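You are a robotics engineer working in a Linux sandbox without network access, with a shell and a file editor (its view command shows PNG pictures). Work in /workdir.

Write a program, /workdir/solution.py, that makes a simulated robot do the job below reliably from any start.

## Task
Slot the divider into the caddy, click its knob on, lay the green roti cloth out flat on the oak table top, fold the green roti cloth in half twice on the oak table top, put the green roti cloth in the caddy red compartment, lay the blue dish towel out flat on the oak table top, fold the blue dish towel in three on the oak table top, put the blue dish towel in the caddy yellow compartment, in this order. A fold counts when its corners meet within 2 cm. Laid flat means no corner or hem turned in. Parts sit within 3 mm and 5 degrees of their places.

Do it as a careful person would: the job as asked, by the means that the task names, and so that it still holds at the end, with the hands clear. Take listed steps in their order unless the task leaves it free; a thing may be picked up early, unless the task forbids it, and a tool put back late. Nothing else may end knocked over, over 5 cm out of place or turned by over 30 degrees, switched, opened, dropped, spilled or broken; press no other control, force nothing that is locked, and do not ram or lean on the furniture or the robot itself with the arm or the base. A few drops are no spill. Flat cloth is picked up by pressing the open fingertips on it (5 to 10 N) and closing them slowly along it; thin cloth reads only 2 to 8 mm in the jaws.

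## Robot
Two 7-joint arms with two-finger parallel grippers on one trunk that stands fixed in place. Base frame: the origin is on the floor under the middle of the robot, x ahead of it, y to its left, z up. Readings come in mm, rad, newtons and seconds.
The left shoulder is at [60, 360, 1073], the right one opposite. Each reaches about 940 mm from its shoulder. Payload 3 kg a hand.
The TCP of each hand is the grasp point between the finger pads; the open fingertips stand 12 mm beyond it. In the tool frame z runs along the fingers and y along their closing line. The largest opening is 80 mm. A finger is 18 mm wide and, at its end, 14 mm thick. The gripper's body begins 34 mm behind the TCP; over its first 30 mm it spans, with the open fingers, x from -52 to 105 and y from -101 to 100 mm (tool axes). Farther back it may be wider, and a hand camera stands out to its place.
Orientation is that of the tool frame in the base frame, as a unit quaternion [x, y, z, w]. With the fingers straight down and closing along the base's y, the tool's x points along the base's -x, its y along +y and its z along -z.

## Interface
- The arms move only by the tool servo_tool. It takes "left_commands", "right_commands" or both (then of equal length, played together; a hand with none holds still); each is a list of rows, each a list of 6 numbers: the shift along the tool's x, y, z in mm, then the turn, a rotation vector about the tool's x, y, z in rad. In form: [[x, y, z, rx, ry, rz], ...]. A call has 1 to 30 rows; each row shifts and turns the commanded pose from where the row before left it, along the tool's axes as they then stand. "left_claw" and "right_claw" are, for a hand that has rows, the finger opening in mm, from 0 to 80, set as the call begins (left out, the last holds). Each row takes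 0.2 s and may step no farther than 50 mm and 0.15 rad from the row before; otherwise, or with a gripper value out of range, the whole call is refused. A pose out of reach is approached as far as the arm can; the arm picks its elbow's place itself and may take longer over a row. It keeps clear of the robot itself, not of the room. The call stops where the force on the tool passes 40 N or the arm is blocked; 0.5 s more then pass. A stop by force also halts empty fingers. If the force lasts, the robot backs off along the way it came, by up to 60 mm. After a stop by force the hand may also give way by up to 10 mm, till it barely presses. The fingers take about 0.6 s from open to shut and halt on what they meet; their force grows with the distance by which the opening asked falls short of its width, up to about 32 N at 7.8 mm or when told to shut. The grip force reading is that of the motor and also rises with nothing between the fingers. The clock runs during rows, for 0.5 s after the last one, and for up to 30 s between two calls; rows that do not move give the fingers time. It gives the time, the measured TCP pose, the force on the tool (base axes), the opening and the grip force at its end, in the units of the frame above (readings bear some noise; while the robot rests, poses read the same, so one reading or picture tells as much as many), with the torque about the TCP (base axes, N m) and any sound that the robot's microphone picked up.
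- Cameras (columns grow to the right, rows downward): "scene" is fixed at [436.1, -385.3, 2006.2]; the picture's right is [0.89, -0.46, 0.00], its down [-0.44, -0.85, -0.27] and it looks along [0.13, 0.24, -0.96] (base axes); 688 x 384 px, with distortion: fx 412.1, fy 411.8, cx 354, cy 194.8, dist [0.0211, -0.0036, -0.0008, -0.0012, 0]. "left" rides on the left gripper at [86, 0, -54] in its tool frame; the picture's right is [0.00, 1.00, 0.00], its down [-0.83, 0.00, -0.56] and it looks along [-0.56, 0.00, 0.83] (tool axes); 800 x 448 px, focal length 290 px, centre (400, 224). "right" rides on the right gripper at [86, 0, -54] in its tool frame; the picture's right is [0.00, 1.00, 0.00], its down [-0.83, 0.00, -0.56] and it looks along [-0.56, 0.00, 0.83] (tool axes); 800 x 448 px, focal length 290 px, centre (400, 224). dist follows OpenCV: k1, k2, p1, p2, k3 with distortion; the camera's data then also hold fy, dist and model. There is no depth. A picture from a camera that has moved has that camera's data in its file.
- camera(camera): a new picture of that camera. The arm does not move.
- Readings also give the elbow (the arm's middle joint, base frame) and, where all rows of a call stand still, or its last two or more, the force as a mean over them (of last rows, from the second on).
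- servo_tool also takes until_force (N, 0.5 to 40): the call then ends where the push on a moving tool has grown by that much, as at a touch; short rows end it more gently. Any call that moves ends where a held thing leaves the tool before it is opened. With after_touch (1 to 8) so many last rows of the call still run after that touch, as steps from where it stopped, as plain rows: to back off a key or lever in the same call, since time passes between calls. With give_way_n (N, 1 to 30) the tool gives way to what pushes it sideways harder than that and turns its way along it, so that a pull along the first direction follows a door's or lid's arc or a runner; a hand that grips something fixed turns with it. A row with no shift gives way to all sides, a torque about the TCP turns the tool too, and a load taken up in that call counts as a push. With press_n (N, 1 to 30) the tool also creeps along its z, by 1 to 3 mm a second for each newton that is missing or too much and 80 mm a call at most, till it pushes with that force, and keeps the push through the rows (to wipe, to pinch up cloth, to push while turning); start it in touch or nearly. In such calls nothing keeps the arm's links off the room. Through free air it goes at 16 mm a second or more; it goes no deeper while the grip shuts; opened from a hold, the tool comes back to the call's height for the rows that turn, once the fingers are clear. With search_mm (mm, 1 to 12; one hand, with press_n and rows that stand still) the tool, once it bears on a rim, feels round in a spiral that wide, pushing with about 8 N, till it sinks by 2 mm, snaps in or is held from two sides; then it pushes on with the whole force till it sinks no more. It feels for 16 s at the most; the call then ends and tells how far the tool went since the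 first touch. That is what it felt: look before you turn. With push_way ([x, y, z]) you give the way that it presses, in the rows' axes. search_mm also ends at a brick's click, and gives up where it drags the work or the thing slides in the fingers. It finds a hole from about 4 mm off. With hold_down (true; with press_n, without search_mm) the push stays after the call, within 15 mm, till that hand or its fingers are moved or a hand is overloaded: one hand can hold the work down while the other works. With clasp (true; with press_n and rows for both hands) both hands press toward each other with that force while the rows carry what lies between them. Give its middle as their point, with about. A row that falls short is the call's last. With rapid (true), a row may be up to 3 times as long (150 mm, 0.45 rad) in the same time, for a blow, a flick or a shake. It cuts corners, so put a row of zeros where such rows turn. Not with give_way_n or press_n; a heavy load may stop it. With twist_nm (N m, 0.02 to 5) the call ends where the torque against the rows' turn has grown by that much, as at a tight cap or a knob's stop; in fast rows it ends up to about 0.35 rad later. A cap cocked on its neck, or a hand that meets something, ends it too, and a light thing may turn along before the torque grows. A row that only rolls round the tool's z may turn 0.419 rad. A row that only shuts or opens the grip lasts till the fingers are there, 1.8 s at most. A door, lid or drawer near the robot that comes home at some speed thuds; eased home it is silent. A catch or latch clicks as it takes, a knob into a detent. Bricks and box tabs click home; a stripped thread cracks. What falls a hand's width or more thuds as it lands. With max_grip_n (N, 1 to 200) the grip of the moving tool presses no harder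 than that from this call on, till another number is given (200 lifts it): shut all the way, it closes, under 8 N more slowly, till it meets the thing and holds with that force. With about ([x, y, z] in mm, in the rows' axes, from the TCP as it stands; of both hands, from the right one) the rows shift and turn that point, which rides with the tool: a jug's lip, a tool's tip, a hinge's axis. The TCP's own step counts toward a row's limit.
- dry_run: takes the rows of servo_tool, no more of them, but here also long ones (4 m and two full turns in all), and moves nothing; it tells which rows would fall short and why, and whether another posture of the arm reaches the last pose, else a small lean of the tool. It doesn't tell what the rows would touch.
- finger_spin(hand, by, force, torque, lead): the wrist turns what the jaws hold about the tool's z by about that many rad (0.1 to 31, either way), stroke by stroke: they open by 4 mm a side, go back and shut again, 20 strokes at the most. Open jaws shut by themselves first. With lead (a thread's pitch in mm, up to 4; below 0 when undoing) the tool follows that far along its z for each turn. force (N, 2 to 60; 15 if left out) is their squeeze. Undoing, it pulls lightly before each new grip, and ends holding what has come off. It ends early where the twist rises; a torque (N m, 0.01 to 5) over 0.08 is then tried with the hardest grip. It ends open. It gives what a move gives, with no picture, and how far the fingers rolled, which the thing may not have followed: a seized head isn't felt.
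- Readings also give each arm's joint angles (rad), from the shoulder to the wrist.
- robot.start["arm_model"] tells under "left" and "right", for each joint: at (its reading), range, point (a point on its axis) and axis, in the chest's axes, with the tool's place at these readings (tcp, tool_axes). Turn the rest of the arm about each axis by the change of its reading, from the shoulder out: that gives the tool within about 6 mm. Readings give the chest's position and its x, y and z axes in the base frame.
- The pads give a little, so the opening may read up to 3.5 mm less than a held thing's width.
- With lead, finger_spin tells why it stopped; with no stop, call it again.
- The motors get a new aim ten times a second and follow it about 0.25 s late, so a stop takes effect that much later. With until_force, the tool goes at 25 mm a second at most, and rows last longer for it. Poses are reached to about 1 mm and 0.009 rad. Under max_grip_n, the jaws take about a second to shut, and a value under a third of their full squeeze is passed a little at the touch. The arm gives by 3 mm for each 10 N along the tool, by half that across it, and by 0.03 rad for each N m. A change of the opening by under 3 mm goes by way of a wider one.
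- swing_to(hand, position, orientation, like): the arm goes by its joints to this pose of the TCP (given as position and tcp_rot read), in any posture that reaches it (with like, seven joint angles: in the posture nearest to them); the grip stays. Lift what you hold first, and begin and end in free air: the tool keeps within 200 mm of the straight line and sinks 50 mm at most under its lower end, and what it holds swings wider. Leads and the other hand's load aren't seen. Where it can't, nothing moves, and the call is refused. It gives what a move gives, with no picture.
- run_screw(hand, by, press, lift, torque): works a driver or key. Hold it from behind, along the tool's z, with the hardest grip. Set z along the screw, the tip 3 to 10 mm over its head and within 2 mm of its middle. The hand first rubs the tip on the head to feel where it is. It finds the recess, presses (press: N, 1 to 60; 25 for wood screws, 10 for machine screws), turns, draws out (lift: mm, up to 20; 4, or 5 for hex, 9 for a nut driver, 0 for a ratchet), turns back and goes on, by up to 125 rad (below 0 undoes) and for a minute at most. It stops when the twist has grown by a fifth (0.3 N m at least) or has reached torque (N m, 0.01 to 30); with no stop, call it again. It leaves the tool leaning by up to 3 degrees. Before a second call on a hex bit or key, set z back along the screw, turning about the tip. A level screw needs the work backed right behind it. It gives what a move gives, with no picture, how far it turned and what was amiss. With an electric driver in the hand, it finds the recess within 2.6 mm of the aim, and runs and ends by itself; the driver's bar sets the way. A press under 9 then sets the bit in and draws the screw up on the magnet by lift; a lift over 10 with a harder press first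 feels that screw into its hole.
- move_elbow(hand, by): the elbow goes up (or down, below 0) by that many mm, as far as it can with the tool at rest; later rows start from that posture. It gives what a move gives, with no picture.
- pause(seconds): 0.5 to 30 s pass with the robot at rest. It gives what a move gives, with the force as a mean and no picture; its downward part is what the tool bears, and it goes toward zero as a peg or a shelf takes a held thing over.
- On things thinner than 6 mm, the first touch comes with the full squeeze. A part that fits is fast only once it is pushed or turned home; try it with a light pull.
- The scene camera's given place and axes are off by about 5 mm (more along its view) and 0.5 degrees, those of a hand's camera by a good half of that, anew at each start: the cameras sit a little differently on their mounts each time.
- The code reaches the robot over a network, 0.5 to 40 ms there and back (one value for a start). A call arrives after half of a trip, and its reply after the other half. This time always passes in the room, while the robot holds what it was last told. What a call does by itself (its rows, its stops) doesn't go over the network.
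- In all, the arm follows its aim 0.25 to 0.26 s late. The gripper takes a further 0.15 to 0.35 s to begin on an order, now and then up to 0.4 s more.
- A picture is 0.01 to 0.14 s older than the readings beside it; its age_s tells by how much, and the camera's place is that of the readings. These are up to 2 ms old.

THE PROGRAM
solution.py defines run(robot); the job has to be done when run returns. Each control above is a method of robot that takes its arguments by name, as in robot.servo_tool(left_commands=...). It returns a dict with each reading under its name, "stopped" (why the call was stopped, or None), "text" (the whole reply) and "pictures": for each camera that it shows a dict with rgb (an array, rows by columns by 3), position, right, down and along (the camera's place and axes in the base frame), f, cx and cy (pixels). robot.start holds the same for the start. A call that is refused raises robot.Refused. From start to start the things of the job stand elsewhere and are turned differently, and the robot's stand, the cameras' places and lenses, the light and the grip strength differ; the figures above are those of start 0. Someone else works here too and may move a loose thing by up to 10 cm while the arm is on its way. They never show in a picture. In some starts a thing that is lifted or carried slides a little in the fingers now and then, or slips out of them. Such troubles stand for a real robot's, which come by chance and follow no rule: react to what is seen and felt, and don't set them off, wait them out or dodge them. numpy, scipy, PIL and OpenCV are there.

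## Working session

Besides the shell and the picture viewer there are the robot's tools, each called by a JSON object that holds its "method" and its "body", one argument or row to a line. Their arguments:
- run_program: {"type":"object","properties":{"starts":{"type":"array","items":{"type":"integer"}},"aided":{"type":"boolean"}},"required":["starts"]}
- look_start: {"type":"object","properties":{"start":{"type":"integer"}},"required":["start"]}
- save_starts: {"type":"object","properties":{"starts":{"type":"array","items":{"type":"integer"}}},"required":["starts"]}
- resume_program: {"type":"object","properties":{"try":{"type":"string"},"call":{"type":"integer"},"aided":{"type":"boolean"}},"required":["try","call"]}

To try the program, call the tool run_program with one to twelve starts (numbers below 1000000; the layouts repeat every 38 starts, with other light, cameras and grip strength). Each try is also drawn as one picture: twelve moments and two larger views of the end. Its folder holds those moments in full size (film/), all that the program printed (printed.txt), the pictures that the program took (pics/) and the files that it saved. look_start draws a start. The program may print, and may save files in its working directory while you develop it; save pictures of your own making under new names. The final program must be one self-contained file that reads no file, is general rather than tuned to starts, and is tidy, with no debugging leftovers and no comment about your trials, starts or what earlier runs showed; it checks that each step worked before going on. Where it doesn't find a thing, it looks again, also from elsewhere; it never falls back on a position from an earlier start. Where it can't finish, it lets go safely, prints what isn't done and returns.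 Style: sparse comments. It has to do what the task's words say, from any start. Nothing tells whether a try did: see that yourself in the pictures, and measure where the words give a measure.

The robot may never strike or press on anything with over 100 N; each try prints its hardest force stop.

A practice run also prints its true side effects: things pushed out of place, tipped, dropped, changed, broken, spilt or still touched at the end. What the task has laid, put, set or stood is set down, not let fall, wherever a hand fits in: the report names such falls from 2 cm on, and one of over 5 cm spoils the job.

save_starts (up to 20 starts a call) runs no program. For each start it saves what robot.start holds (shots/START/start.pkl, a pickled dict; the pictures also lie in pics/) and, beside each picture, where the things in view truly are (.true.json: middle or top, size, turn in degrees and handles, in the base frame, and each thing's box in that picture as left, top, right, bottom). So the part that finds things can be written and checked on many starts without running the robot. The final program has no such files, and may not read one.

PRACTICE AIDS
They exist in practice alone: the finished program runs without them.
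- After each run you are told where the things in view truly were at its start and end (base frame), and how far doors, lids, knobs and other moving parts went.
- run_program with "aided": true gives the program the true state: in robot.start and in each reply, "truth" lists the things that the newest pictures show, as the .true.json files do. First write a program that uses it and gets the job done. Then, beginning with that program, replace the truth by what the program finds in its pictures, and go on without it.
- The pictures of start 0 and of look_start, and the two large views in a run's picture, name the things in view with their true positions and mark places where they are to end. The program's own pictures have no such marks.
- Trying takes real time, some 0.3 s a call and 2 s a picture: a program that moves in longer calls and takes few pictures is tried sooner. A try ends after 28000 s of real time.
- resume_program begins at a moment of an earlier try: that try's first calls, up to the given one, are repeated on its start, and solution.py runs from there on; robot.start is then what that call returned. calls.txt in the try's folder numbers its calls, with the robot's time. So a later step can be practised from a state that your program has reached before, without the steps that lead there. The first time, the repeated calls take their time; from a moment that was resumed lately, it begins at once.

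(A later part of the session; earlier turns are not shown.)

```bash
cd /workdir; cat dev/p4_fold.py dev/p5_main.py
```

```text
class Folder(Linen):
    """What the folding and stowing of both cloths have in common."""
    done = slack = 0

    def roomy(self, poses):
        return all(self.bench.room(p + HAND @ R.T, hollow=True) > 3 for p, R in poses)

    def choose(self, plans):
        """Of plans, each two points to pinch and a route from there, the first in reach: its grips, stops and sweep."""
        for ends, route in plans:
            for left, right in sorted((ends, ends[::-1]), key=lambda e: abs(wrap(heading(e[0] - e[1]) - 1.4))):
                centre, angle, span = (left + right) / 2, wrap(heading(left - right) - 1.5) + 1.5, norm(left - right)
                stops = -0.45 < angle < 3.4 and route(centre, angle)
                for first, splay in ((0, 0), (0, 0.12), (0, 0.22), (0.06, 0.12), (0.11, 0.22)) if stops else ():
                    grips = {h: self.grip(h, p, angle + math.pi * (h == 'left'), max(first, splay_for(angle, span))) for h, p in zip(HANDS, (left, right))}
                    sweep = partial(self.sweep, span, splay=splay)
                    poses = sweep([(centre, angle, 0, 0)] + stops)
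                    if (all(grips.values()) and self.roomy(pose for both in poses for pose in both.values())
                            and self.arms.can(above(grips, 110), above(grips, 0), *poses)):
                        log('lift', centre, angle * 57.3, span, first * 100, splay * 100, stops[-1][3])  #dbg
                        return grips, [(centre, angle, 0, 0)] + stops, sweep
                    log('no', all(grips.values()), self.roomy(pose for both in poses for pose in both.values()))  #dbg
        raise Trouble('it is out of reach')

    def lift(self, q, plans, openings, thickest=26):
        """Pinch with both hands, with one opening after another till the fold lies cleanly in the jaws."""
        for opening in openings:
            grips, stops, sweep = self.choose(plans(q, opening))
            self.peek = 1  #dbg
            if self.pinch(grips, opening, thickest):
                self.peek = 0  #dbg
                return stops, sweep
            self.peek = 0  #dbg
            s = self.survey(370)
            q = s.quad()[0]
            draw(s, 'again'); print('[', *np.int32(sides_of(q)), ']', end=' ')  #dbg
        raise Trouble('the pinch would not take')

    def tidy(self, s, size, under, over):
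        """The corners of a folded cloth, whose outline tells by how much its plies miss each other."""
        q, dents = s.quad()
        print('[', *np.int32(sides_of(q)), 'd%d' % dents.max(), ']', end=' ')  #dbg
        draw(s, 'fold')  #dbg
        excess = np.sort(sides_of(q)) - np.repeat(size, 2)
        if max(dents.max() - 13, -excess.min() - under, excess.max() - over) > self.slack:
            if TRIES == 1: print('BAD', end=' '); return q  #dbg
            raise Trouble('its corners do not meet')
        return q

    def bay(self, x=0.0, y=0.0):
        return self.bench.inside(x, np.mean(BAY[self.colour]) + y, 0)[:2]

    def look_into_bay(self):
        """A view of the compartment from above, and whether the caddy was found in it."""
        view = self.look_down('right', self.bay(0, -25), 300, 1.57)
        return view, self.bench.refit(view)

    def put_in(self, q):
        if not self.look_into_bay()[1]:
            self.bench.find_caddy()
            self.look_into_bay()
        self.stow(q)
        self.last = self.bay()
        self.arms.move(self.arms.rise(150))
        self.arms.move({'left': PARK['left']})
        view, _ = self.look_into_bay()
        across = np.repeat(BAY[self.colour] + vec(2, -2), 2)
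        fence = np.array([self.bench.inside(x * (HALF[0] - WALL - 2), y, 0)[:2] for x, y in zip((-1, 1, 1, -1), across)])
        s = Sheet(view, self.colour, np.maximum(self.bay() - 300, self.table - TABLE + 10), self.bay() + 300, TOP + FLOOR + 4, fence)
        if not s.area:
            raise Trouble('it is not in its compartment')
        q = self.tidy(s, PACKET[self.colour], 20, 19)
        closeups(self, q, 'in')  #dbg

    def put_away(self, heap):
        """Lay flat, fold and stow; whatever goes wrong on the way, start over."""
        for attempt in range(TRIES):
            self.done, self.slack = 0, attempt
            flat = self.flatten(heap or attempt > 0)
            try:
                self.done = 1
                packet = self.fold(flat)
                self.done = 2
                self.put_in(packet)
                self.done = 3
                print('t%d' % self.arms.read['clock'])  #dbg
                return
            except Trouble as e:
                print('REDO', e, 't%d' % self.arms.read['clock'])  #dbg
                self.recover()
                if TRIES == 1: return  #dbg
                if attempt == TRIES - 1:
                    raise


class Roti(Folder):
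    colour = 'green'

    def fold(self, q):
        return self.quarter(self.halve(q))

    def free_corner(self, h, hem, out, side):
        """The corner of the half that has been laid down, and by how much its edges are out of true."""
        fence = np.array([hem + x * out + y * side for x, y in ((-90, 0), (100, 0), (100, 230), (-90, 230))])
        s = Sheet(self.arms.look(h), self.colour, hem - 260, hem + 260, TOP + 2, fence)
        if not s.area:
            return hem + 145 * side, math.inf
        draw(s, 'free' + h[0], [hem + 145 * side])  #dbg
        q, dents = s.quad()
        k = np.argmax(q @ (side - out))
        skew = unit(q[k - 1] - q[k]) @ unit(q[(k + 1) % 4] - q[k])
        return q[k], max(dents.max(), 55 * abs(skew)) + 20 * (not s.whole)

    def halve(self, q):
        """Hang the cloth up by a hem, lay its lower half down, turn back and lay the held corners on the free ones."""
        a, size, bearing, inset, opening = self.arms, SIZE[self.colour][0], 0.2, 14, 40
        out, tab = perp(way(bearing)), inset + opening / 2
        hang, fold = size - tab, size / 2 - tab
        hem = vec(max(575, self.edge + 165), np.clip(self.border + 90, 50, 100))

        def back(hem, angle):
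            arc = (-0.04, 1.05, 0), (0.29, 0.88, 0), (0.61, 0.58, 0.1), (0.83, 0.36, 0.25), (1, 0.22, 0.5)
            return [(hem + (size / 2 - 2 - x * fold) * perp(way(angle)), angle, z * fold, -tilt) for x, z, tilt in arc]

        def route(drag, centre, angle):
            inward = unit(q.mean(0) - centre)
            if perp(way(angle)) @ inward < 0:
                return None
            up = [(centre + x * inward, angle, z, 0) for x, z in ((20, 70), (110, hang + 45))]
            down = (-53 - drag, 45), (-53 - drag, 14), (72 - drag, -14), (72, -30), (177, -119)
            return up + [(hem + x * out, bearing, hang + z, 0) for x, z in down] + back(hem, bearing)
        plans = lambda q, _: [(crease(q, k - 1, 1 - inset / size, 22), partial(route, drag)) for drag in (100, 60, 20) for k in (1, 0, 3, 2)]
        stops, sweep = self.lift(q, plans, [opening] * 3)
        a.move(*sweep(stops[:4]), step=32)
        a.hold(HANDS, 4)
        a.move(*sweep(stops[3:8]), step=32)
        (left, flaw), (right, other) = (self.free_corner(h, hem, out, SIDE[h] * way(bearing)) for h in HANDS)
        print('(%.0f %.0f L%d o%d,%d s%d)' % (flaw, other, norm(left - right), *(np.array([left, right]) - hem) @ out, ((left + right) / 2 - hem) @ way(bearing)), end=' ')  #dbg
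        straight = max(flaw - 13, other - 13, abs(norm(left - right) - size) - 11) < self.slack
        straight = straight or TRIES == 1  #dbg
        rest = back((left + right) / 2, heading(left - right)) if straight else [(hem + 262 * out, bearing, 25, 0.5)]
        a.play(a.route(sweep(stops[7:8] + rest), 24))
        say(a, 'laid')  #dbg
        a.hold(HANDS, 2, claw=56)
        self.last = hem + out * size / 4
        if not straight:
            raise Trouble('its lower half would not lie straight')
        q = self.tidy(self.survey(370), (144, 290), 14, 17)
        closeups(self, q, 'half', [out])  #dbg
        return q

    def quarter(self, q):
        """Lift the halved cloth by its middle line and lay it down dragging."""
        a, end = self.arms, vec(max(480, self.edge + 75), self.border + 70)

        def plans(q, opening):
            hang = (SIZE[self.colour][0] - opening) / 2
            down = (205, hang + 45), (205, hang + 14), (90, hang - 12), (15, 30), (0, 14)
            route = lambda centre, angle: [(centre, angle, hang + 45, 0)] + [(end + (x, 0), math.pi / 2, z, 0) for x, z in down]
            return [(crease(q, int(sides_of(q)[1] > sides_of(q)[0]), 0.5, 15), route)]
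        stops, sweep = self.lift(q, plans, (62, 50, 70, 56), 5.2)
        a.move(*sweep(stops[:3]), step=26)
        a.hold(HANDS, 3)
        spy(self, 'hang')  #dbg
        a.move(*sweep(stops[2:]), step=26)
        a.hold(HANDS, 3, claw=66)
        self.last = end + (40, 0)
        q = self.tidy(self.survey(280), PACKET[self.colour], 12, 19)
        closeups(self, q, 'quarter', [vec(-1, 0), perp(way(0.2))])  #dbg
        return q

    def stowing(self, q, sense, facing, back, tilt):
        """The grip at the packet's last crease, the poses that bring it over its compartment and those that lay it in."""
        a, side, inset, hang = self.arms, np.argmin((q + np.roll(q, -1, 0))[:, 0]), 20, 95
        ahead, inward = sense * self.bench.caddy[1][:2, 0], perp(unit(q[(side + 1) % 4] - q[side]))
        p = (q[side] + q[(side + 1) % 4]) / 2 + inset * inward
        yaw = heading(sense * ahead) + facing * math.pi / 2
        lifted = lambda t, height: a.stretched('right', over(p + t * hang * inward, height), tool(yaw + heading(-inward) - heading(ahead)))
        inside = lambda x, height, lean: a.stretched('right', over(self.bay(sense * x), height), tool(yaw, lean, heading(ahead)))
        down = (-back, hang + 70, -0.3), (-back, hang + 20, -0.3), (3, hang - 8, -0.2), (63, 46, tilt / 2), (83, 30, tilt)
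        return lifted(0, 0), [lifted(0.3, 57), lifted(0.6, hang + 130), inside(-back, hang + 130, -0.3)], [inside(*stop) for stop in down]

    def stow(self, q):
        """Pinch all plies with the right hand and lay the packet into its compartment, dragging."""
        a = self.arms
        a.move(a.rise(), {'left': ASIDE['left'], 'right': PARK['right']})
        for back, tilt, sense, facing in itertools.product((120, 95, 60), (0.4, 0.2), (1, -1), (1, -1)):
            grip, carry, down = self.stowing(q, sense, facing, back, tilt)
            poses = [(grip[0] + 110 * UP, grip[1]), grip] + carry + down
            if (all(abs(a.roll('right', p, R)) < 2.7 and a.spare('right', p, R) > 0 for p, R in poses)
                    and self.roomy([grip] + [pose for pair in zip(down, down[1:]) for pose in a.line('right', *pair, 25)])
                    and a.can(*[{'right': pose} for pose in poses])):
                break
        else:
            raise Trouble('its compartment is out of reach')
        log('stow', back, tilt, sense, facing)  #dbg
        self.peek = 1  #dbg
        if not self.pinch({'right': (grip[0][:2], grip[1])}, 60):
            raise Trouble('the pinch missed')
        self.peek = 0  #dbg
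        a.move(*[{'right': pose} for pose in carry], step=28)
        a.hold(['right'], 3)
        a.move(*[{'right': pose} for pose in down], step=22)
        a.hold(['right'], 3, claw=56)


class Towel(Folder):
    colour = 'blue'

    def fold(self, q):
        """The crease one third along is carried over to the far hem, which leaves three plies."""
        def plans(q, _):
            hem = (q[1] + q[2]) / 2

            def arc(c, angle):
                ahead, r = unit(hem - c), norm(hem - c) / 2 - 23
                return [(c + ahead * r * (1 - math.cos(t)), angle, (r + 12) * math.sin(t) ** 0.9, 0)
                        for t in np.linspace(0, math.pi, 11)[1:-1]] + [(c + ahead * 2 * r, angle, 14, 0)]
            return [(crease(q, 0, 1 / 3, 18), arc)]
        stops, sweep = self.lift(q, plans, (50, 44, 56, 50), 3.8)
        self.arms.move(*sweep(stops), step=26)
        self.arms.hold(HANDS, 3, claw=66)
        self.last = (q[1] + q[2] + q.mean(0)) / 3
        q = self.tidy(self.survey(360), PACKET[self.colour], 16, 18)
        closeups(self, q, 'thirds')  #dbg
        return q

    def stow(self, q):
        """Pinch all plies at the near side, turn, and draw the packet in over the caddy's rim."""
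        a, turned = self.arms, heading(self.bench.caddy[1][:, 0]) + math.pi

        def route(tilts, centre, angle):
            inward = unit(q.mean(0) - centre)
            down = (210, 185), (140, 115), (60, 88), (12, 66), (-31, 48), (-38, 31)
            up = [(centre + x * inward, angle, z, 0) for x, z in ((30, 55), (45, 185))]
            return perp(way(angle)) @ inward < 0 and up + [(self.bay(0, y), turned, z, tilts) for y, z in down]
        plans = lambda q, _: [(crease(q, 0, 20 / sides_of(q)[0], 22), partial(route, vec(*tilts))) for tilts in ((0.35, 0.35), (0.35, 0.15), (0.35, 0))]
        stops, sweep = self.lift(q, plans, (60, 66, 60))
        a.move(*sweep(stops[:4]), step=28)
        a.hold(HANDS, 2)
        spy(self, 'hang')  #dbg
        a.move(*sweep(stops[3:]), step=22)
        spy(self, 'down')  #dbg
        a.hold(HANDS, 3, claw=56)


STEPS = ('slot the divider', 'click the knob on',
         'lay the roti cloth flat', 'fold the roti cloth', 'put the roti cloth into the red compartment',
         'lay the towel flat', 'fold the towel', 'put the towel into the yellow compartment')


def withdraw(arms):
    """Set down whatever is held, and take the hands up and away."""
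    for h in HANDS:
        if GENTLY + 0.2 < arms.width(h) < 30:
            arms.play(arms.route([{h: (over(arms.aim[h][0], 12), arms.aim[h][1])}], 10), until_force=4)
            arms.hold([h], 3, claw=50)
    arms.play(arms.route([arms.rise(200)]))


def run(robot):
    arms = Arms(robot)
    bench, cloths, fitted = Bench(arms), [], 0
    try:
        bench.survey()
        for fit in (bench.slot_divider, bench.click_knob):
            fit()
            fitted += 1
        print('rigid t%d' % arms.read['clock'], end=' ')  #dbg
        roti, towel = cloths = Roti(bench), Towel(bench)
        roti.trawl_across(roti.survey())
        towel.set_aside()
        roti.put_away(heap=False)
        towel.put_away(heap=True)
    except (Trouble, robot.Refused) as reason:
        print(f'Not done ({reason}):', '; '.join(STEPS[fitted + sum(cloth.done for cloth in cloths):]))
    withdraw(arms)
```

```bash
cd /workdir; cat dev/p1_sheet.py dev/p1_solid.py
```

```text
class Corner:
    """A tip of a cloth's outline; `square` tells how much it looks like a corner of the weave."""

    def __init__(self, sheet, k):
        n = len(sheet.rim)
        sides = [(k + d * np.arange(8, 30)) % n for d in (-1, 1)]
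        self.k, self.point = k, sheet.rim[k]
        self.ways = [d * unit(sheet.along[s].mean(0)) for d, s in zip((-1, 1), sides)]
        angle = math.acos(np.clip(-self.ways[0] @ self.ways[1], -1, 1))
        skew = np.mean([sheet.skew[s].mean() for s in sides])
        blunt = max(0.0, angle - sheet.bend[k])
        self.square = math.exp(-((angle - math.pi / 2) / 0.45) ** 2 - (skew / 0.28) ** 2 - (blunt / 0.4) ** 2)
        self.inward = unit(sheet.rim[(k + 20) % n] + sheet.rim[k - 20] - 2 * self.point)


class Sheet:
    """The outline of a cloth on the table, counterclockwise in steps of 1 mm, with its hems and corners."""

    def __init__(self, view, colour, lo, hi, z, fence=None):
        self.lo, self.colour = np.array(lo, float), colour
        self.img, seen = view.plan(lo, hi, z)
        warm, red, _ = against_oak(self.img, seen)
        dyes = {'green': (red < -0.42) & (warm - red > -0.12), 'blue': (warm < -0.85) & (warm - red < -0.35)}
        dyes = {k: morph(m & seen, cv2.MORPH_OPEN, 1) for k, m in dyes.items()}
        gap = {k: ndimage.distance_transform_edt(~m) if m.any() else np.full(m.shape, 999.0) for k, m in dyes.items()}
        mask = seen & (warm < -0.2) & (gap[colour] < 24) & (gap[colour] <= np.minimum(*gap.values()))
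        if fence is not None:
            mask &= cv2.fillConvexPoly(np.zeros(mask.shape, np.uint8), np.int32(fence - self.lo), 1) > 0
        mask = ndimage.binary_fill_holes(morph(morph(mask, cv2.MORPH_CLOSE, 2), cv2.MORPH_OPEN, 2))
        labels, n = ndimage.label(mask)
        self.mask = labels == 1 + np.argmax(np.bincount(labels.ravel())[1:]) if n else mask
        self.area = int(self.mask.sum())
        if self.area < 1500:
            self.area = 0
            return
        self.whole = not (morph(self.mask, cv2.MORPH_DILATE, 3) & ~seen).any()
        self.middle = self.lo + ndimage.center_of_mass(self.mask)[::-1]
        self.ink = blur(red if colour == 'green' else warm, 1.0)
        self.trace()
        peak = np.abs(self.bend) >= ndimage.maximum_filter1d(np.abs(self.bend), 25, mode='wrap')
        self.kinks = np.flatnonzero(peak & (np.abs(self.bend) > 0.62))
        self.corners = [Corner(self, k) for k in self.kinks if self.bend[k] > 0.85]
        self.hems = self.find_hems()

    def sample(self, img, points):
        return ndimage.map_coordinates(img, np.moveaxis((points - self.lo)[..., ::-1], -1, 0), order=1)

    def trace(self):
        c = max(cv2.findContours(self.mask.astype(np.uint8), cv2.RETR_EXTERNAL, cv2.CHAIN_APPROX_NONE)[0], key=len)[::-1, 0]
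        c = ndimage.gaussian_filter1d(c.astype(float), 1.5, axis=0, mode='wrap')
        c = np.vstack([c, c[:1]])
        s = np.r_[0, np.cumsum(np.linalg.norm(np.diff(c, axis=0), axis=1))]
        c = self.rim = self.lo + np.stack([np.interp(np.arange(0, s[-1]), s, c[:, k]) for k in (0, 1)], 1)
        back, ahead = c - np.roll(c, 14, 0), np.roll(c, -14, 0) - c
        self.bend = wrap(np.arctan2(ahead[:, 1], ahead[:, 0]) - np.arctan2(back[:, 1], back[:, 0]))
        t = np.roll(c, -6, 0) - np.roll(c, 6, 0)
        self.along = t / (np.linalg.norm(t, axis=1, keepdims=True) + 1e-9)
        self.inward = np.stack([-self.along[:, 1], self.along[:, 0]], 1)
        g = cv2.Sobel(self.ink, cv2.CV_32F, 1, 0) + 1j * cv2.Sobel(self.ink, cv2.CV_32F, 0, 1)
        weave = np.abs(g) ** 2 * morph(self.mask, cv2.MORPH_ERODE, 5) * np.exp(4j * np.angle(g))
        re, im = (self.sample(blur(a, 8 if self.colour == 'green' else 12), c + 8 * self.inward) for a in (weave.real, weave.imag))
        self.skew = np.abs(wrap(np.arctan2(im, re) / 4 - np.arctan2(t[:, 1], t[:, 0]), math.pi / 2))
        stripes = g ** 2 * morph(self.mask, cv2.MORPH_ERODE, 5)
        re, im = (self.sample(blur(a, 14), c + 14 * self.inward) for a in (stripes.real, stripes.imag))
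        self.lengthwise = np.cos(np.arctan2(im, re) - 2 * np.arctan2(t[:, 1], t[:, 0])) < 0

    def find_hems(self):
        """Stretches of the outline that run with the weave, as first index and length."""
        n = len(self.rim)
        good = ndimage.median_filter(self.skew, 25, mode='wrap') < 0.24
        for c in self.corners:
            for d in (-1, 1):
                if good[(c.k + 14 * d) % n]:
                    good[(c.k + d * np.arange(15)) % n] = True
        good[self.kinks] = False
        first = int(np.argmin(good))
        labels, _ = ndimage.label(np.roll(good, -first))
        return [((s.start + first - 1) % n, s.stop - s.start + 1) for s, in ndimage.find_objects(labels) if s.stop - s.start > 50]

    def square_at(self, k):
        return max([c.square for c in self.corners if abs(wrap(c.k - k, len(self.rim))) < 8], default=0.0)

    def box(self):
        """The four corners of the least rectangle round the outline, counterclockwise from the near right one."""
        b = cv2.boxPoints(cv2.minAreaRect((self.rim - self.lo).astype(np.float32))) + self.lo
        b = np.array(sorted(b, key=lambda p: heading(p - b.mean(0))))
        return np.roll(b, -np.argmax([unit(d) @ way(-0.2) for d in np.roll(b, -1, 0) - b]), 0)

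    def quad(self):
        """Corners where the outline's four sides would meet, and by how much each side falls in at most."""
        b = self.box()
        marks = [int(np.argmin(np.linalg.norm(self.rim - p, axis=1))) for p in b]
        sides = [self.rim[(i + np.arange((j - i) % len(self.rim) + 1)) % len(self.rim)] for i, j in zip(marks, np.roll(marks, -1))]
        if min(map(len, sides)) < 30:
            return b, np.full(4, 99.0)
        lines = [cv2.fitLine(np.float32(side[8:-8]), cv2.DIST_L1, 0, 0.01, 0.01).ravel() for side in sides]
        normals = [perp(l[:2]) * np.sign(perp(l[:2]) @ (self.middle - l[2:])) for l in lines]
        if min(abs(perp(normals[k - 1]) @ normals[k]) for k in range(4)) < 0.5:
            return b, np.full(4, 99.0)
        q = np.array([np.linalg.solve([normals[k - 1], normals[k]], [normals[k - 1] @ lines[k - 1][2:], normals[k] @ lines[k][2:]]) for k in range(4)])
        return q, np.array([((side - l[2:]) @ n).max() for side, l, n in zip(sides, lines, normals)])


HALF, RIM, WALL, FLOOR, SLOT = vec(155, 190), 48.7, 8.0, 5.5, 8.0
BOARD = vec(146, 4, 25)
ON_PEG = FLOOR + 2 * BOARD[2] + 12.5
TABLE = vec(350, 560)


def cuboid(half):
    return np.array([[x, y, z] for x in (-1, 1) for y in (-1, 1) for z in (-1, 1)]) * half


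def lathe(*profile):
    return np.array([at(r * way(a), z) for r, z in profile for a in np.arange(0, 6.28, math.pi / 16)])


def nudged(pose, shift, twist):
    return pose[0] + shift, Rot.from_rotvec(twist).as_matrix() @ pose[1]


def carried(pose, local):
    return pose[0] + pose[1] @ local[0], pose[1] @ local[1]


def inverse(pose):
    return -pose[1].T @ pose[0], pose[1].T


class Caddy:
    """The caddy's white lines: both edges of its rim and of the strip under the slot."""
    channel, pitch = 2, 6.0

    def edges(self, view, pose):
        for inset, dark in ((0, 3), (WALL, -3)):
            for out in (vec(1, 0), vec(0, 1), vec(-1, 0), vec(0, -1)):
                middle, half = out * (HALF - inset), perp(out) * (HALF - 14)
                yield at(middle - half, RIM), at(middle + half, RIM), at(middle + dark * out, RIM)
        for side in (-1, 1):
            yield vec(-130, SLOT + 5 * side, FLOOR), vec(130, SLOT + 5 * side, FLOOR), vec(0, SLOT + 8 * side, FLOOR)


class Solid:
    """A thing made of convex pieces, known by its dark silhouette in one colour channel."""

    def __init__(self, channel, pitch, *pieces):
        self.channel, self.pitch, self.pieces = channel, pitch, pieces

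    def edges(self, view, pose):
        image = lambda P: view.project(pose[0] + P @ pose[1].T).astype(np.float32)
        for piece in self.pieces:
            hull = piece[cv2.convexHull(image(piece), returnPoints=False).ravel()]
            others = [cv2.convexHull(image(other)) for other in self.pieces if other is not piece]
            for a, b in zip(hull, np.roll(hull, -1, 0)):
                if all(cv2.pointPolygonTest(other, image((a + b) / 2).tolist(), True) < -1 for other in others):
                    yield a, b, piece.mean(0)


CADDY = Caddy()
DIVIDER_ON_OAK, DIVIDER = Solid(1, 4.0, cuboid(BOARD)), Solid(0, 4.0, cuboid(BOARD))
KNOB = Solid(0, 2.0, lathe((9, -12.5), (9, 2)), lathe((12, 1.5), (12.8, 3), (12.8, 10.5), (11.5, 12.5)))


def match(view, shape, pose, reach):
    """Points on a shape's edges, their normals in the picture and where the picture brightens along them."""
    spots = []
    for a, b, dark in shape.edges(view, pose):
        n = math.ceil(norm(b - a) / shape.pitch)
        spots += [(a + (b - a) * t, a + (b - a) * t + unit(b - a), dark) for t in (np.arange(n) + 0.5) / n]
    spots = np.array(spots).reshape(-1, 3, 3)
    uv, on, dark = np.moveaxis(view.project(pose[0] + spots @ pose[1].T), 1, 0)
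    normal = (on - uv)[:, ::-1] * vec(-1, 1)
    normal *= np.sign(((uv - dark) * normal).sum(1, keepdims=True)) / (np.linalg.norm(normal, axis=1, keepdims=True) + 1e-9)
    t = np.arange(-reach - 1, reach + 1.01, 0.25)
    img = blur(view.rgb[..., shape.channel], 0.7)
    profile = ndimage.map_coordinates(img, np.moveaxis((uv[:, None] + t[:, None] * normal[:, None])[..., ::-1], -1, 0), order=1, mode='nearest')
    slope = ndimage.gaussian_filter1d(profile, 2, axis=1, order=1, mode='nearest') * 4
    k = 4 + np.argmax((slope * np.exp(-0.5 * (t / reach) ** 2))[:, 4:-4], 1)
    near = k[:, None] + np.arange(-4, 5)
    weight = np.take_along_axis(slope, near, 1)
    weight = np.maximum(weight - 0.6 * weight.max(1, keepdims=True), 0) + 1e-9
    rows, seen = np.arange(len(k)), view.clear(uv)
    found = seen & (slope[rows, k] > 1.5 + 0.025 * profile[rows, k])
    offset = (weight * t[near]).sum(1) / weight.sum(1)
    return spots[found, 0], normal[found], (uv + offset[:, None] * normal)[found], seen.sum()


def align(views, shape, place, spread, reaches=(10, 6, 4, 2.5)):
    """Vary place(x) till the shape's edges lie on the pictures'; gives the pose and the share of them that do."""
    x = np.zeros(len(spread))
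    for reach in reaches:
        pose = place(x)
        marks = [match(view, shape, pose, reach) for view in views]

        def misfit(x):
            p, R = place(x)
            return np.concatenate([((view.project(p + P @ R.T) - uv) * normal).sum(1) for view, (P, normal, uv, _) in zip(views, marks)])

        def cost(x):
            d = misfit(x) * 6 / reach
            return np.r_[np.sign(d) * np.sqrt(np.log1p(d * d)) * reach / 6, 0.5 * x / spread]
        x = optimize.least_squares(cost, x, x_scale=spread, max_nfev=15).x
    hits = (np.abs(misfit(x)) < 1.2).sum()
    return place(x), hits / max(20, sum(m[3] for m in marks))


def standing(views, shape, pose, **options):
    """Fit a thing that stands on the table."""
    return align(views, shape, lambda x: nudged(pose, at(x, 0), UP * x[2]), vec(20, 20, 0.1), **options)


def edgewise(views, shape, pose, normal, spread, **options):
    """Fit a thing that can only slide and turn in the plane with this normal."""
    level = unit(np.cross(normal, UP))
    return align(views, shape, lambda x: nudged(pose, x[0] * level + x[1] * np.cross(level, normal), x[2] * normal), spread, **options)


def tints(img):
    """The logarithms of red over blue, of red over green and of green itself."""
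    L = np.log(img.astype(np.float32) + 4)
    return blur(L[..., 0] - L[..., 2], 0.8), blur(L[..., 0] - L[..., 1], 0.8), blur(L[..., 1], 0.8)


def against_oak(img, seen):
    warm, red, light = tints(img)
    oak = seen & (warm > 0.3) & (warm < 0.85) & (red > 0.1) & (red < 0.42)
    if oak.sum() < 200:
        raise Trouble('the table is not in sight')
    oak &= warm > np.percentile(warm[oak], 85) - 0.17
    return [a - np.median(a[oak]) for a in (warm, red, light)]


def patches(mask):
    """The cells of each patch as column and row, the largest patch first."""
    labels, _ = ndimage.label(mask)
    cells = [np.argwhere(labels[box] == k + 1)[:, ::-1] + (box[1].start, box[0].start) for k, box in enumerate(ndimage.find_objects(labels))]
    return sorted(cells, key=len, reverse=True)


def spot_caddy(view, z):
    lo = vec(150, -800)
    img, seen = view.plan(lo, (1000, 300), z + FLOOR, 2)
    warm, red, _ = against_oak(img, seen)
    liners = [patches(morph(seen & m, cv2.MORPH_OPEN, 6)) for m in ((red > 0.45) & (warm - red < 0.05), (warm - red > 0.4) & (red < 0.25))]
    if not all(p and len(p[0]) > 2500 for p in liners):
        return None
    reds, yellows = (lo + 2.0 * p[0] for p in liners)
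    centre, _, slant = cv2.minAreaRect(np.vstack([reds, yellows]).astype(np.float32))
    yaw = heading(yellows.mean(0) - reds.mean(0)) - math.pi / 2
    yaw += wrap(math.radians(slant) - yaw, math.pi / 2)
    white = blur(view.plan(lo, (1000, 300), z + RIM, 2)[0][..., 2], 1)
    ridges = white - blur(white, 4)
    line = np.array([a + (b - a) * t for a, b, _ in CADDY.edges(view, None) if a[2] == RIM for t in np.linspace(0, 1, 30)])
    shifts = np.array([(x, y) for x in range(-40, 41, 2) for y in range(-40, 41, 2)]) + centre
    best = []
    for angle in yaw + np.linspace(-0.06, 0.06, 7):
        cells = (shifts[:, None] + (line @ turn(UP, angle).T)[:, :2] - lo) / 2
        score = ndimage.map_coordinates(ridges, np.moveaxis(cells[..., ::-1], -1, 0), order=1).sum(1)
        best.append((score.max(), angle, *shifts[score.argmax()]))
    _, yaw, x, y = max(best)
    return vec(x, y, z), turn(UP, yaw)


def spot_divider(view, caddy):
    lo, z = vec(250, -700), caddy[0][2] + FLOOR + BOARD[2]
    img, seen = view.plan(lo, (1150, 400), z, 1.5)
    warm, red, light = against_oak(img, seen)
    brown = seen & (red > 0.06) & (red - 0.25 * light > 0.2) & (light < -0.15)
    shade = view.hit(view.project(caddy[0] + (cuboid(at(HALF, RIM / 2)) + UP * RIM / 2) @ caddy[1].T), z)
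    brown = cv2.fillConvexPoly(brown.astype(np.uint8), cv2.convexHull(np.int32((shade[:, :2] - lo) / 1.5)), 0)
    for cells in patches(morph(morph(brown, cv2.MORPH_OPEN, 1), cv2.MORPH_CLOSE, 5))[:4]:
        centre, size, slant = cv2.minAreaRect((lo + 1.5 * cells).astype(np.float32))
        if 150 < max(size) < 420 and min(size) < 130:
            yield at(centre, z), turn(UP, math.radians(slant) + math.pi / 2 * (size[1] > size[0]))


def spot_knob(view, caddy):
    lo, z = vec(250, -700), caddy[0][2]
    img, seen = view.plan(lo, (1150, 450), z + 14, 1.5)
    warm, red, light = against_oak(img, seen)
    black = seen & ((light < -0.35) & (warm < -0.15) | (light < -1.2) & (red < 0.08)) & (warm > -1.0) & (red > -0.36)
    ring = np.array([24 * way(a) for a in np.arange(0, 6.28, 0.2)])
    for cells in patches(morph(black, cv2.MORPH_OPEN, 3)):
        around = ndimage.map_coordinates(warm, (cells.mean(0) + ring)[:, ::-1].T, order=0, cval=-1)
        if 100 < len(cells) < 900 and np.ptp(cells, axis=0).max() < 42 and (around > -0.25).mean() > 0.6:
            yield at(lo + 1.5 * cells.mean(0), z + 12.5), np.eye(3)


def spot_table(views, caddy):
    """The middle of the table: where a rectangle of its size covers the most oak."""
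    lo, votes = vec(100, -800), 0
    for view in views:
        img, seen = view.plan(lo, (1250, 750), TOP, 2)
        warm, red, _ = against_oak(img, seen)
        votes = votes + seen * (1.0 * ((abs(warm) < 0.2) & (abs(red) < 0.12)) - ((warm < -0.28) & (warm > -0.9) & (red > -0.4)))
    (x0, y0), (x1, y1) = (np.int32((caddy[0][:2] + side * (HALF + 60) - lo) / 2).clip(0) for side in (-1, 1))
    votes[y0:y1, x0:x1] = votes[y0:y1, x0:x1].clip(0)
    cover = cv2.boxFilter(votes, -1, (int(TABLE[0]), int(TABLE[1])), borderType=cv2.BORDER_CONSTANT)
    return lo + 2.0 * np.array(np.unravel_index(cover.argmax(), cover.shape))[::-1]
```

```bash
cd /workdir; cat dev/p2_rigid.py; ls; ls tries 2>/dev/null | tail -12
```

```text
PARK = {'left': (vec(500, 440, 980), tool(-0.9)), 'right': (vec(480, -420, 960), tool(0.9))}
HAND = np.array([[x, y, z] for x in np.linspace(-52, 105, 13) for y in np.linspace(-100, 100, 15) for z in (-34, -64)
                 if abs(x) < 30 or abs(y) < 55])


def hand_shape(opening):
    """Points on the hand's body and on its fingers, in the tool frame."""
    fingers = [(x, side * (opening / 2 + y), z) for x in (-9, 9) for side in (-1, 1) for y, z in ((0, TIP), (14, TIP), (22, -12), (28, -30))]
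    return np.vstack([HAND, fingers])


def eye(place, R):
    """The pose that brings the hand's camera to this place."""
    return place - R @ CAMERA_AT, R


def lengthways(pose):
    return pose[1][:, 0] * np.sign(pose[1][1, 0])


class Bench:
    """The table and the caddy on it, and the fitting of the caddy's parts by the right hand."""

    def __init__(self, arms):
        self.arms = arms
        self.holder = self.knob = None
        self.views = []

    def inside(self, x, y, z):
        return self.caddy[0] + self.caddy[1] @ vec(x, y, z)

    def watch(self):
        """Where the left hand sees the slot from the side."""
        return eye(self.inside(0, 440, 185), tool(-math.pi / 2, 0.62))

    def find_caddy(self):
        a, above = self.arms, vec(440, -330)
        for elsewhere in (vec(600, -250), vec(400, -450), vec(450, -150), vec(600, -450)):
            a.move(a.rise(200), {'right': eye(at(above, TOP + 450), tool(0, -0.3)), 'left': eye(vec(480, 330, TOP + 470), tool(0, -0.35))}, claw=80)
            view = a.look('right')
            rough = spot_caddy(view, TOP)
            pose, share = align([view], CADDY, lambda x: nudged(rough, x[:3], UP * x[3]), vec(20, 20, 8, 0.1)) if rough else (None, 0)
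            log('find caddy', share * 100, pose and pose[0])  #dbg
            if share > 0.7:
                self.caddy = at(pose[0], TOP), pose[1]
                return view
            centred = rough and rough[0][:2] - vec(90, 0)
            above = centred if rough and norm(centred - above) > 30 else elsewhere
        raise Trouble('the caddy is not in sight')

    def survey(self):
        """Find the table and the caddy, and learn from the caddy how the hand cameras sit."""
        a = self.arms
        views = {'right': [self.find_caddy()], 'left': [a.look('left')]}
        for stop in ({'right': (self.inside(30, -110, 230), tool(1.57)), 'left': a.stretched('left', self.inside(0, 230, 250), tool(-1.57))},
                     {'right': (self.inside(60, 0, 240), tool(3.0, -0.15)), 'left': self.watch()}):
            a.move(stop)
            for h in HANDS:
                views[h].append(a.look(h))
        rough = self.caddy

        def place(x):
            for h, mount in zip(HANDS, (x[4:10], x[10:])):
                a.mount[h] = mount
                for view in views[h]:
                    view.remount(mount)
            return nudged(rough, x[:3], UP * x[3])
        spread = np.r_[10, 10, 0.1, 0.01, np.tile(np.repeat([0.6, 0.001], 3), 2)]
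        self.caddy, share = align(views['left'][1:] + views['right'], CADDY, place, spread, (16, 10, 6, 4, 2.5))
        log('caddy', self.caddy[0], yaw_of(self.caddy[1] @ DOWN) * 573, share * 100, *[m * np.repeat([1, 57.3], 3) for m in a.mount.values()])  #dbg
        if share < 0.7:
            raise Trouble('the views of the caddy do not agree')
        self.table = spot_table([views[h][0] for h in HANDS], self.caddy)
        self.views = views['right'] + views['left']
        self.knob = self.sighted(KNOB, self.views)

    def refit(self, view):
        """Follow the caddy, which slides easily; False if it is not where it was."""
        for reaches, needed in (((5, 3, 2.5), 0.45), ((20, 12, 7, 4, 2.5), 0.55)):
            pose, share = standing([view], CADDY, self.caddy, reaches=reaches)
            log('refit', pose[0] * 10, yaw_of(pose[1] @ DOWN) * 573, share * 100)  #dbg
            if share > needed:
                if norm(pose[0] - self.caddy[0]) > 1.2 or abs(yaw_of(pose[1] @ self.caddy[1].T @ DOWN)) > 0.008:
                    self.caddy = pose
                return True
        return False

    def side_view(self):
        """The left camera's view of the slot, with the caddy found anew if it has been moved."""
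        a = self.arms
        view = a.look('left')
        if not self.refit(view):
            a.move({'left': eye(vec(480, self.caddy[0][1] + 400, TOP + 430), tool(-math.pi / 2, 0))})
            above = a.look('left')
            rough = spot_caddy(above, self.caddy[0][2])
            self.caddy = standing([above], CADDY, rough)[0] if rough else self.caddy
            a.move({'left': self.watch()})
            view = a.look('left')
            if not self.refit(view):
                raise Trouble('the caddy is lost from sight')
        return view

    def sighted(self, shape, views):
        spot, reaches = (spot_knob, (6, 4, 2.5)) if shape is KNOB else (spot_divider, (40, 20, 10, 6, 4, 2.5))
        for view in views:
            fits = [standing([view], shape, pose, reaches=reaches) for pose in spot(view, self.caddy)]
            fits = [(pose, share) for pose, share in fits if share > 0.8 and (abs(pose[0][:2] - self.table) < TABLE).all()]
            log('sighted', *[(int(100 * s), p[0].round(1).tolist()) for p, s in fits])  #dbg
            if fits:
                return max(fits, key=lambda fit: fit[1])[0]

    def search(self, shape):
        """Look for a thing that stands on the table, from one place after another."""
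        a = self.arms
        for place in ((-20, -130, 340), (0, -300, 330), (0, 30, 300), (-200, -50, 400), (-200, -350, 400)):
            a.move(a.rise(), {'right': a.nearer('right', *eye(at(self.table, TOP) + place, tool(0, -0.2))), 'left': PARK['left']}, claw=80)
            pose = self.sighted(shape, [a.look('right')])
            if pose:
                return pose
        raise Trouble('it is not standing anywhere in sight')

    def room(self, P, hollow=False):
        """How far these points stay from the table, the wall behind it and the things on it."""
        boxes = [(self.holder, vec(110, 30, -9)), (self.knob, vec(25, 25, 13))]
        parts = [((0, 0), at(HALF, RIM + 1))]
        if hollow:
            parts = [((side * (HALF[0] - 4), 0), (8, HALF[1], RIM)) for side in (-1, 1)] + [((0, side * (HALF[1] - 4)), (HALF[0], 8, RIM)) for side in (-1, 1)]
            parts += [((0, SLOT), (HALF[0], 8, FLOOR + 2 * BOARD[2])), ((0, SLOT), (18, 18, ON_PEG + 13))]
        boxes += [((self.inside(*xy, 0), self.caddy[1]), np.array(half)) for xy, half in parts]
        gaps = [P[:, 2] - TOP + 10 * hollow, self.table[0] + TABLE[0] - 5 - P[:, 0]]
        for thing, half in boxes:
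            if thing:
                gaps.append((abs((P - thing[0]) @ thing[1]) * vec(1, 1, 0) + (P[:, 2:] - thing[0][2]) * UP - half).max(1))
        return np.min(gaps)

    def easiest(self, ways, opening):
        """Of grips with their costs, the cheapest that is in reach and has room on its way in."""
        best = math.inf, None
        for cost, p, R in sorted(ways, key=lambda w: w[0]):
            cost += max(0, 4 - self.arms.spare('right', p, R))
            if cost < best[0]:
                cost += max(0, 6 - min(self.room(p + (hand_shape(opening) - back * UP) @ R.T) for back in (0, 20, 40))) / 3
                best = min(best, (cost, (p, R)), key=lambda b: b[0])
        return best[1]

    def divider_grip(self, pose):
        along, ways = lengthways(pose), []
        for roll in np.arange(0, 0.7, 0.025):
            for pitch in (0, -0.1, 0.1, -0.2, 0.2):
                R = turn(along, -roll) @ turn(np.cross(UP, along), pitch) @ tool(heading(along))
                ways += [(5 * roll + abs(pitch) + abs(shift) / 90, pose[0] + shift * along + UP * (BOARD[2] - 10 + 6 * roll), R) for shift in range(-75, 76, 15)]
        return self.easiest(ways, 36)

    def knob_grip(self, pose):
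        p = pose[0] + UP * 9.5
        out = heading(p - self.arms.shoulder['right'])
        return self.easiest([(lean + abs(yaw) / 30, p, tool(out + yaw, lean, out)) for yaw in (0, -0.8, 0.8, 1.57, 2.35, math.pi)
                             for lean in (np.arange(0, 0.95, 0.05) if yaw in (0, math.pi) else [0])], 48)

    def take(self, shape, pose, grip, opening, width):
        """Close in on a thing, look again, grip it and ease it up; gives its pose and the hand's, or None."""
        a = self.arms
        for height in (110, 60):
            p, R = grip(pose)
            a.move(a.rise() if height > 100 else {}, {'right': (p - height * R[:, 2], R), 'left': PARK['left']}, claw=80)
            pose, share = standing([a.look('right')], shape, pose, reaches=(14, 8, 5, 3))
            log('close', pose[0] * 10, share * 100)  #dbg
            truth(a, 'near', pose)  #dbg
            if share < 0.5:
                return None
        p, R = grip(pose)
        a.move({'right': (p - 55 * R[:, 2], R)}, claw=opening)
        a.move({'right': (p - 36 * R[:, 2], R)})
        if a.feel({'right': (p, R)}, 6):
            a.move({'right': (p - 60 * R[:, 2], R)})
            return None
        a.steer('right', (p, R), 6)
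        a.hold(['right'], 1, claw=0)
        say(a, 'gripped')  #dbg
        hand = a.pose('right')
        if abs(a.width('right') - width) < 4:
            a.play(a.route([{'right': (p - 28 * R[:, 2], R)}], 10))
            say(a, 'lifted')  #dbg
        if abs(a.width('right') - width) < 4:
            a.move({'right': (at(p - 60 * R[:, 2], TOP + 135), R)}, step=30)
            return pose, hand

    def in_hand(self, shape, local, views, spread):
        """Where the held thing now sits in the right hand's frame."""
        hand = self.arms.pose('right')
        pose, share = edgewise(views, shape, carried(hand, local), hand[1][:, 1], spread, reaches=(16, 10, 6, 4, 2.5))
        found = carried(inverse(hand), pose)
        log('in hand', found[0] * 10, 'moved', (found[0] - local[0]) * 10, Rot.from_matrix(found[1] @ local[1].T).as_rotvec() * 573, share * 100)  #dbg
        truth(self.arms, 'held', pose)  #dbg
        return found if share > 0.25 else local

    def bringing(self, local, x, y, z, slant=np.eye(3)):
        """The right hand's pose that brings the held thing to this place in the caddy."""
        return carried((self.inside(x, y, z), self.caddy[1] @ slant), inverse(local))

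    def let_go(self, opening, lower=False):
        a = self.arms
        if lower and 4 < a.width('right') < 30:
            a.feel({'right': (at(a.aim['right'][0], TOP + 20), a.aim['right'][1])}, 4)
        a.hold(['right'], 1, claw=opening)
        a.move(a.shifted(['right'], UP * 90))

    def sits(self, shape, height):
        """Whether the left camera sees this part level in the middle of the slot, at this height."""
        self.arms.move({'left': self.watch()})
        view = self.side_view()
        home = self.inside(0, SLOT, height), self.caddy[1]
        pose, share = align([view], shape, lambda x: nudged(home, UP * x[0], home[1][:, 1] * x[1]), vec(8, 0.1), (6, 4, 2.5))
        log('sits', (pose[0] - home[0]) * 10, pose[1][2, 0] * 573, share * 100)  #dbg
        truth(self.arms, 'seated', pose)  #dbg
        return share > 0.4 and -6 < pose[0][2] - home[0][2] < 2.5 and abs(pose[1][2, 0]) < (0.15 if shape is KNOB else 0.015)

    def insert(self, local):
        """Work the near end in between its ribs, draw it up to the wall, then work the far end in."""
        a = self.arms
        sway = np.tile([0, 0.5, 1, 0.5, 0, -0.5, -1, -0.5], 2)

        def to(x, near, far, near_aside=0.0, far_aside=0.0):
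            slant = turn(UP, (far_aside - near_aside) / (2 * BOARD[0])) @ turn(vec(0, 1, 0), (near - far) / (2 * BOARD[0]))
            return self.bringing(local, x, SLOT + (near_aside + far_aside) / 2, RIM + BOARD[2] + (near + far) / 2, slant)
        a.play(a.route([{'right': to(0, 55, 55), 'left': self.watch()}]))
        for attempt, bias in enumerate((0, 0, 4, -4, 7, -7)):
            a.play(a.route([{'right': to(0, 20, 20)}]))
            if a.width('right') < 4:
                return False
            local = self.in_hand(DIVIDER, local, [self.side_view()], vec(8, 8, 0.1))
            wide = 2.5 + 0.5 * attempt
            a.play(a.route([{'right': to(2.2, 6, 12)}, {'right': to(2.2, -2, 5)}], 6))
            a.play({'right': [to(2.2, z, 5, y, y) for z, y in zip(np.linspace(-3, -11, 16), wide * sway)]
                    + [to(x, -11, 5) for x in (2.2, 0.5, -1.2)] + [to(-1.2, -11, z) for z in (2, -1)]}, until_force=20)
            say(a, 'dipped')  #dbg
            a.play(a.route([{'right': to(-1, -12, z, 0, y)} for z, y in zip(np.linspace(-3, -12, 16), bias + (wide + 0.5) * sway)] + [{'right': to(0, -14, -14)}]), until_force=20)
            say(a, 'level')  #dbg
            local = self.in_hand(DIVIDER, local, [self.side_view()], vec(8, 8, 0.1))
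            p, R = carried(a.pose('right'), local)
            log('ends', p[2] + vec(-1, 1) * BOARD[0] * R[2, 0] - self.inside(0, 0, RIM + BOARD[2])[2])  #dbg
            if p[2] + BOARD[0] * abs(R[2, 0]) < self.inside(0, 0, RIM + BOARD[2] - 8)[2]:
                bottom = to(0, FLOOR - RIM, FLOOR - RIM)
                for newtons in (6, 10, 15):
                    a.feel({'right': (bottom[0] - 2 * UP, bottom[1])}, newtons, 5)
                    say(a, 'down')  #dbg
                    if a.pose('right')[0][2] < bottom[0][2] + 2.5:
                        return True
            print('RETRY', end=' ')  #dbg
        return False

    def slot_divider(self):
        pose = self.sighted(DIVIDER_ON_OAK, self.views)
        for _ in range(4):
            taken = self.take(DIVIDER_ON_OAK, pose or self.search(DIVIDER_ON_OAK), self.divider_grip, 36, 8)
            if taken:
                self.holder, (p, R) = taken
                along = lengthways(self.holder)
                upright = turn(along, -math.asin(R[2, 1] * np.sign(np.cross(UP, along) @ R[:, 1]))) @ R
                local = carried(inverse((p, upright)), (self.holder[0], turn(UP, heading(along))))
                self.arms.play(self.arms.route([{'right': self.arms.nearer('right', at(self.arms.aim['right'][0], TOP + 150), upright)}]))
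                self.insert((local[0] * vec(1, 0, 1), local[1]))
            self.let_go(36, lower=bool(taken) and self.arms.pose('right')[0][2] > TOP + 60)
            if taken and self.sits(DIVIDER, FLOOR + BOARD[2]):
                return
            print('AGAIN', end=' ')  #dbg
            pose = None
        raise Trouble('it would not go in')

    def push_on(self, local):
        """Bring the knob over the peg and push till it clicks."""
        a = self.arms
        for dx, dy in ((0, 0), (0, 0), (0, -2), (0, 2), (2, 0), (-2, 0), (0, -4), (0, 4), (4, 0), (-4, 0)):
            to = lambda z: self.bringing(local, dx, SLOT + dy, ON_PEG + z)
            a.play(a.route([{'right': to(30), 'left': self.watch()}]))
            if a.width('right') < 18:
                return False
            local = self.in_hand(KNOB, local, [self.side_view(), a.look('right')], vec(2, 2, 0.02))
            a.play(a.route([{'right': to(16)}], 6))
            for newtons in (6, 14):
                a.steer('right', to(-3), newtons)
                say(a, 'push')  #dbg
                if 'snap' in a.read['text']:
                    return True
                if a.pose('right')[0][2] > to(6)[0][2]:
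                    break
            print('RETRY', end=' ')  #dbg
        return False

    def click_knob(self):
        pose, self.knob = self.knob, None
        for _ in range(4):
            taken = self.take(KNOB, pose or self.search(KNOB), self.knob_grip, 48, 24.5)
            clicked = False
            if taken:
                pose, hand = taken
                local = carried(inverse(hand), (pose[0], turn(UP, wrap(yaw_of(hand[1]), math.pi))))
                clicked = self.push_on((local[0] * vec(1, 0, 1), local[1]))
            self.let_go(50, lower=bool(taken) and not clicked)
            if taken and self.sits(KNOB, ON_PEG) or clicked:
                return
            print('AGAIN', end=' ')  #dbg
            pose = None
        raise Trouble('it would not click on')
__pycache__
dev
lab
pics
runs
shots
solution.py
start0
view
```

```bash
cd /workdir; ls runs | tail -10; ls runs/040_start156 | head -30; for s in 156 161; do echo == $s; tail -32 runs/040_start$s/log.txt | cut -c1-260 | grep -v "^look" | tail -26; done
```

```text
039_start140
039_start143
040_start153
040_start156
040_start160
040_start161
040_start170
040_start171
040_start176
040_start177
c020_quarter.png
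calls.txt
film
film.png
j007_jaws_l.png
j008_jaws_r.png
j012_jaws_l.png
j013_jaws_r.png
j015_jaws_l.png
j016_jaws_r.png
j021_jaws_r.png
j031_jaws_l.png
j032_jaws_r.png
k001_right.pkl
k002_left.pkl
k003_left.pkl
k004_right.pkl
k005_left.pkl
k006_right.pkl
k007_right.pkl
k008_right.pkl
k009_left.pkl
k010_left.pkl
k011_left.pkl
k012_right.pkl
k013_right.pkl
k014_left.pkl
k015_right.pkl
k016_left.pkl
k017_left.pkl
== 156
survey blue 98355 [374.9, 252.8, 389.5, 260.7] [3.8, 5.3, 3.0, 4.2] [(66, 146), (255, 384), (639, 257), (896, 372)] [(3, 0.45), (255, 0.36), (639, 0.64), (896, 0.89)]
lift [534.8, 213.8] 67.1 222.0 0 0 0
rock [6.1, 17.5] [5.8, 0.8]
rock [7.6, -0.9] [8.1, 1.8]
press t 704.3 [] ('l', [577.2, 310.8, 744.2], [-1.0, 1.7, 6.1], 49.9, array([-0.086,  0.581,  0.148,  2.264, -0.155,  0.319, -1.782])) ('r', [494.9, 119.6, 744.2], [-1.2, -0.9, 6.8], 50.0, array([ 0.698,  0.803,  0.134,  1.806, -0.171,  0.499, -0.232]))
pinch t 710.2 [] ('l', [577.4, 310.7, 744.1], [-0.2, -0.8, 8.0], 2.7, array([-0.084,  0.581,  0.147,  2.265, -0.159,  0.309, -1.777])) ('r', [495.7, 119.8, 744.3], [1.6, 0.7, 8.7], 2.4, array([ 0.696,  0.805,  0.136,  1.803, -0.169,  0.503, -0.232]))
widths 50 [2.7, 2.4]
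refit [4800.0, -3273.9, 7300.9] 0.5 84.8
no True False
no True False
no True False
no True False
no True False
no True False
no True False
no True False
no True False
no True False
no True False
no True False
no True False
no True False
no True False
untwist t 730.9 [] ('l', [500.2, 439.9, 979.8], [-0.5, -0.5, 0.1], 60.0, array([-0.173, -0.169, -0.007,  2.52 ,  0.005,  0.791, -1.084])) ('r', [476.2, -214.0, 938.2], [0.2, -0.1, 0.1], 59.7, array([ 0.138, -0.038,  0.291,  2.475, -0.386,  0.874, -0.864]))
untwist t 733.0 [] ('l', [500.0, 439.6, 980.0], [-0.2, -0.4, -0.2], 60.0, array([-0.173, -0.169, -0.009,  2.52 ,  0.003,  0.791, -1.084])) ('r', [479.9, -420.1, 960.4], [-0.1, -0.3, 1.0], 59.7, array([-0.094, -0.197, -0.049,  2.611, -0.014,  0.726, -1.035]))
== 161
survey blue 96741 [393.8, 253.2, 357.1, 261.9] [3.2, 5.1, 3.8, 5.6] [(2, 141), (155, 104), (259, 350), (609, 262), (871, 387)] [(2, 0.34), (259, 0.32), (609, 0.59), (871, 0.48)]
lift [587.1, 289.3] 62.7 222.4 0 0 0
rock [5.3, -2.1] [5.6, -8.0]
rock [7.9, 0.6] [7.7, -3.4]
press t 797.7 ['stops so far: 3, the hardest at 40 N'] ('l', [638.2, 390.5, 744.2], [-1.4, 0.4, 8.1], 49.9, array([ 0.176,  0.695, -0.213,  2.021,  0.391,  0.494, -2.386])) ('r', [534.3, 188.1, 744.5], [-0.1, -1.6, 7.1], 49.6, array([ 0.705,  1.   ,  0.183,  1
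pinch t 803.7 ['stops so far: 3, the hardest at 40 N'] ('l', [638.2, 390.7, 744.2], [0.1, 1.1, 5.7], 2.6, array([ 0.171,  0.693, -0.209,  2.025,  0.389,  0.489, -2.393])) ('r', [534.8, 188.7, 744.5], [0.9, -0.6, 8.6], 2.9, array([ 0.705,  1.004,  0.185,  1.417
widths 50 [2.6, 2.9]
refit [5798.7, -2773.3, 7300.1] 0.4 85.7
no True False
no True False
no True False
no True False
no True False
no True False
no True False
no True False
no True False
no True False
no True False
no True False
no True False
no True False
no True False
untwist t 825.8 ['stops so far: 3, the hardest at 40 N'] ('l', [500.3, 440.7, 980.1], [0.6, 0.0, 0.4], 59.7, array([-0.171, -0.168, -0.009,  2.519, -0.007,  0.789, -1.077])) ('r', [577.9, -157.5, 947.3], [-0.6, 0.0, -0.9], 60.1, array([ 0.169,  0.278,  0.305, 
untwist t 829.0 ['stops so far: 3, the hardest at 40 N'] ('l', [500.3, 440.7, 980.2], [0.4, -0.2, 0.2], 59.7, array([-0.171, -0.169, -0.01 ,  2.519, -0.007,  0.789, -1.075])) ('r', [480.6, -418.9, 960.5], [0.8, -0.4, 0.1], 60.1, array([-0.155, -0.195,  0.017, 
```

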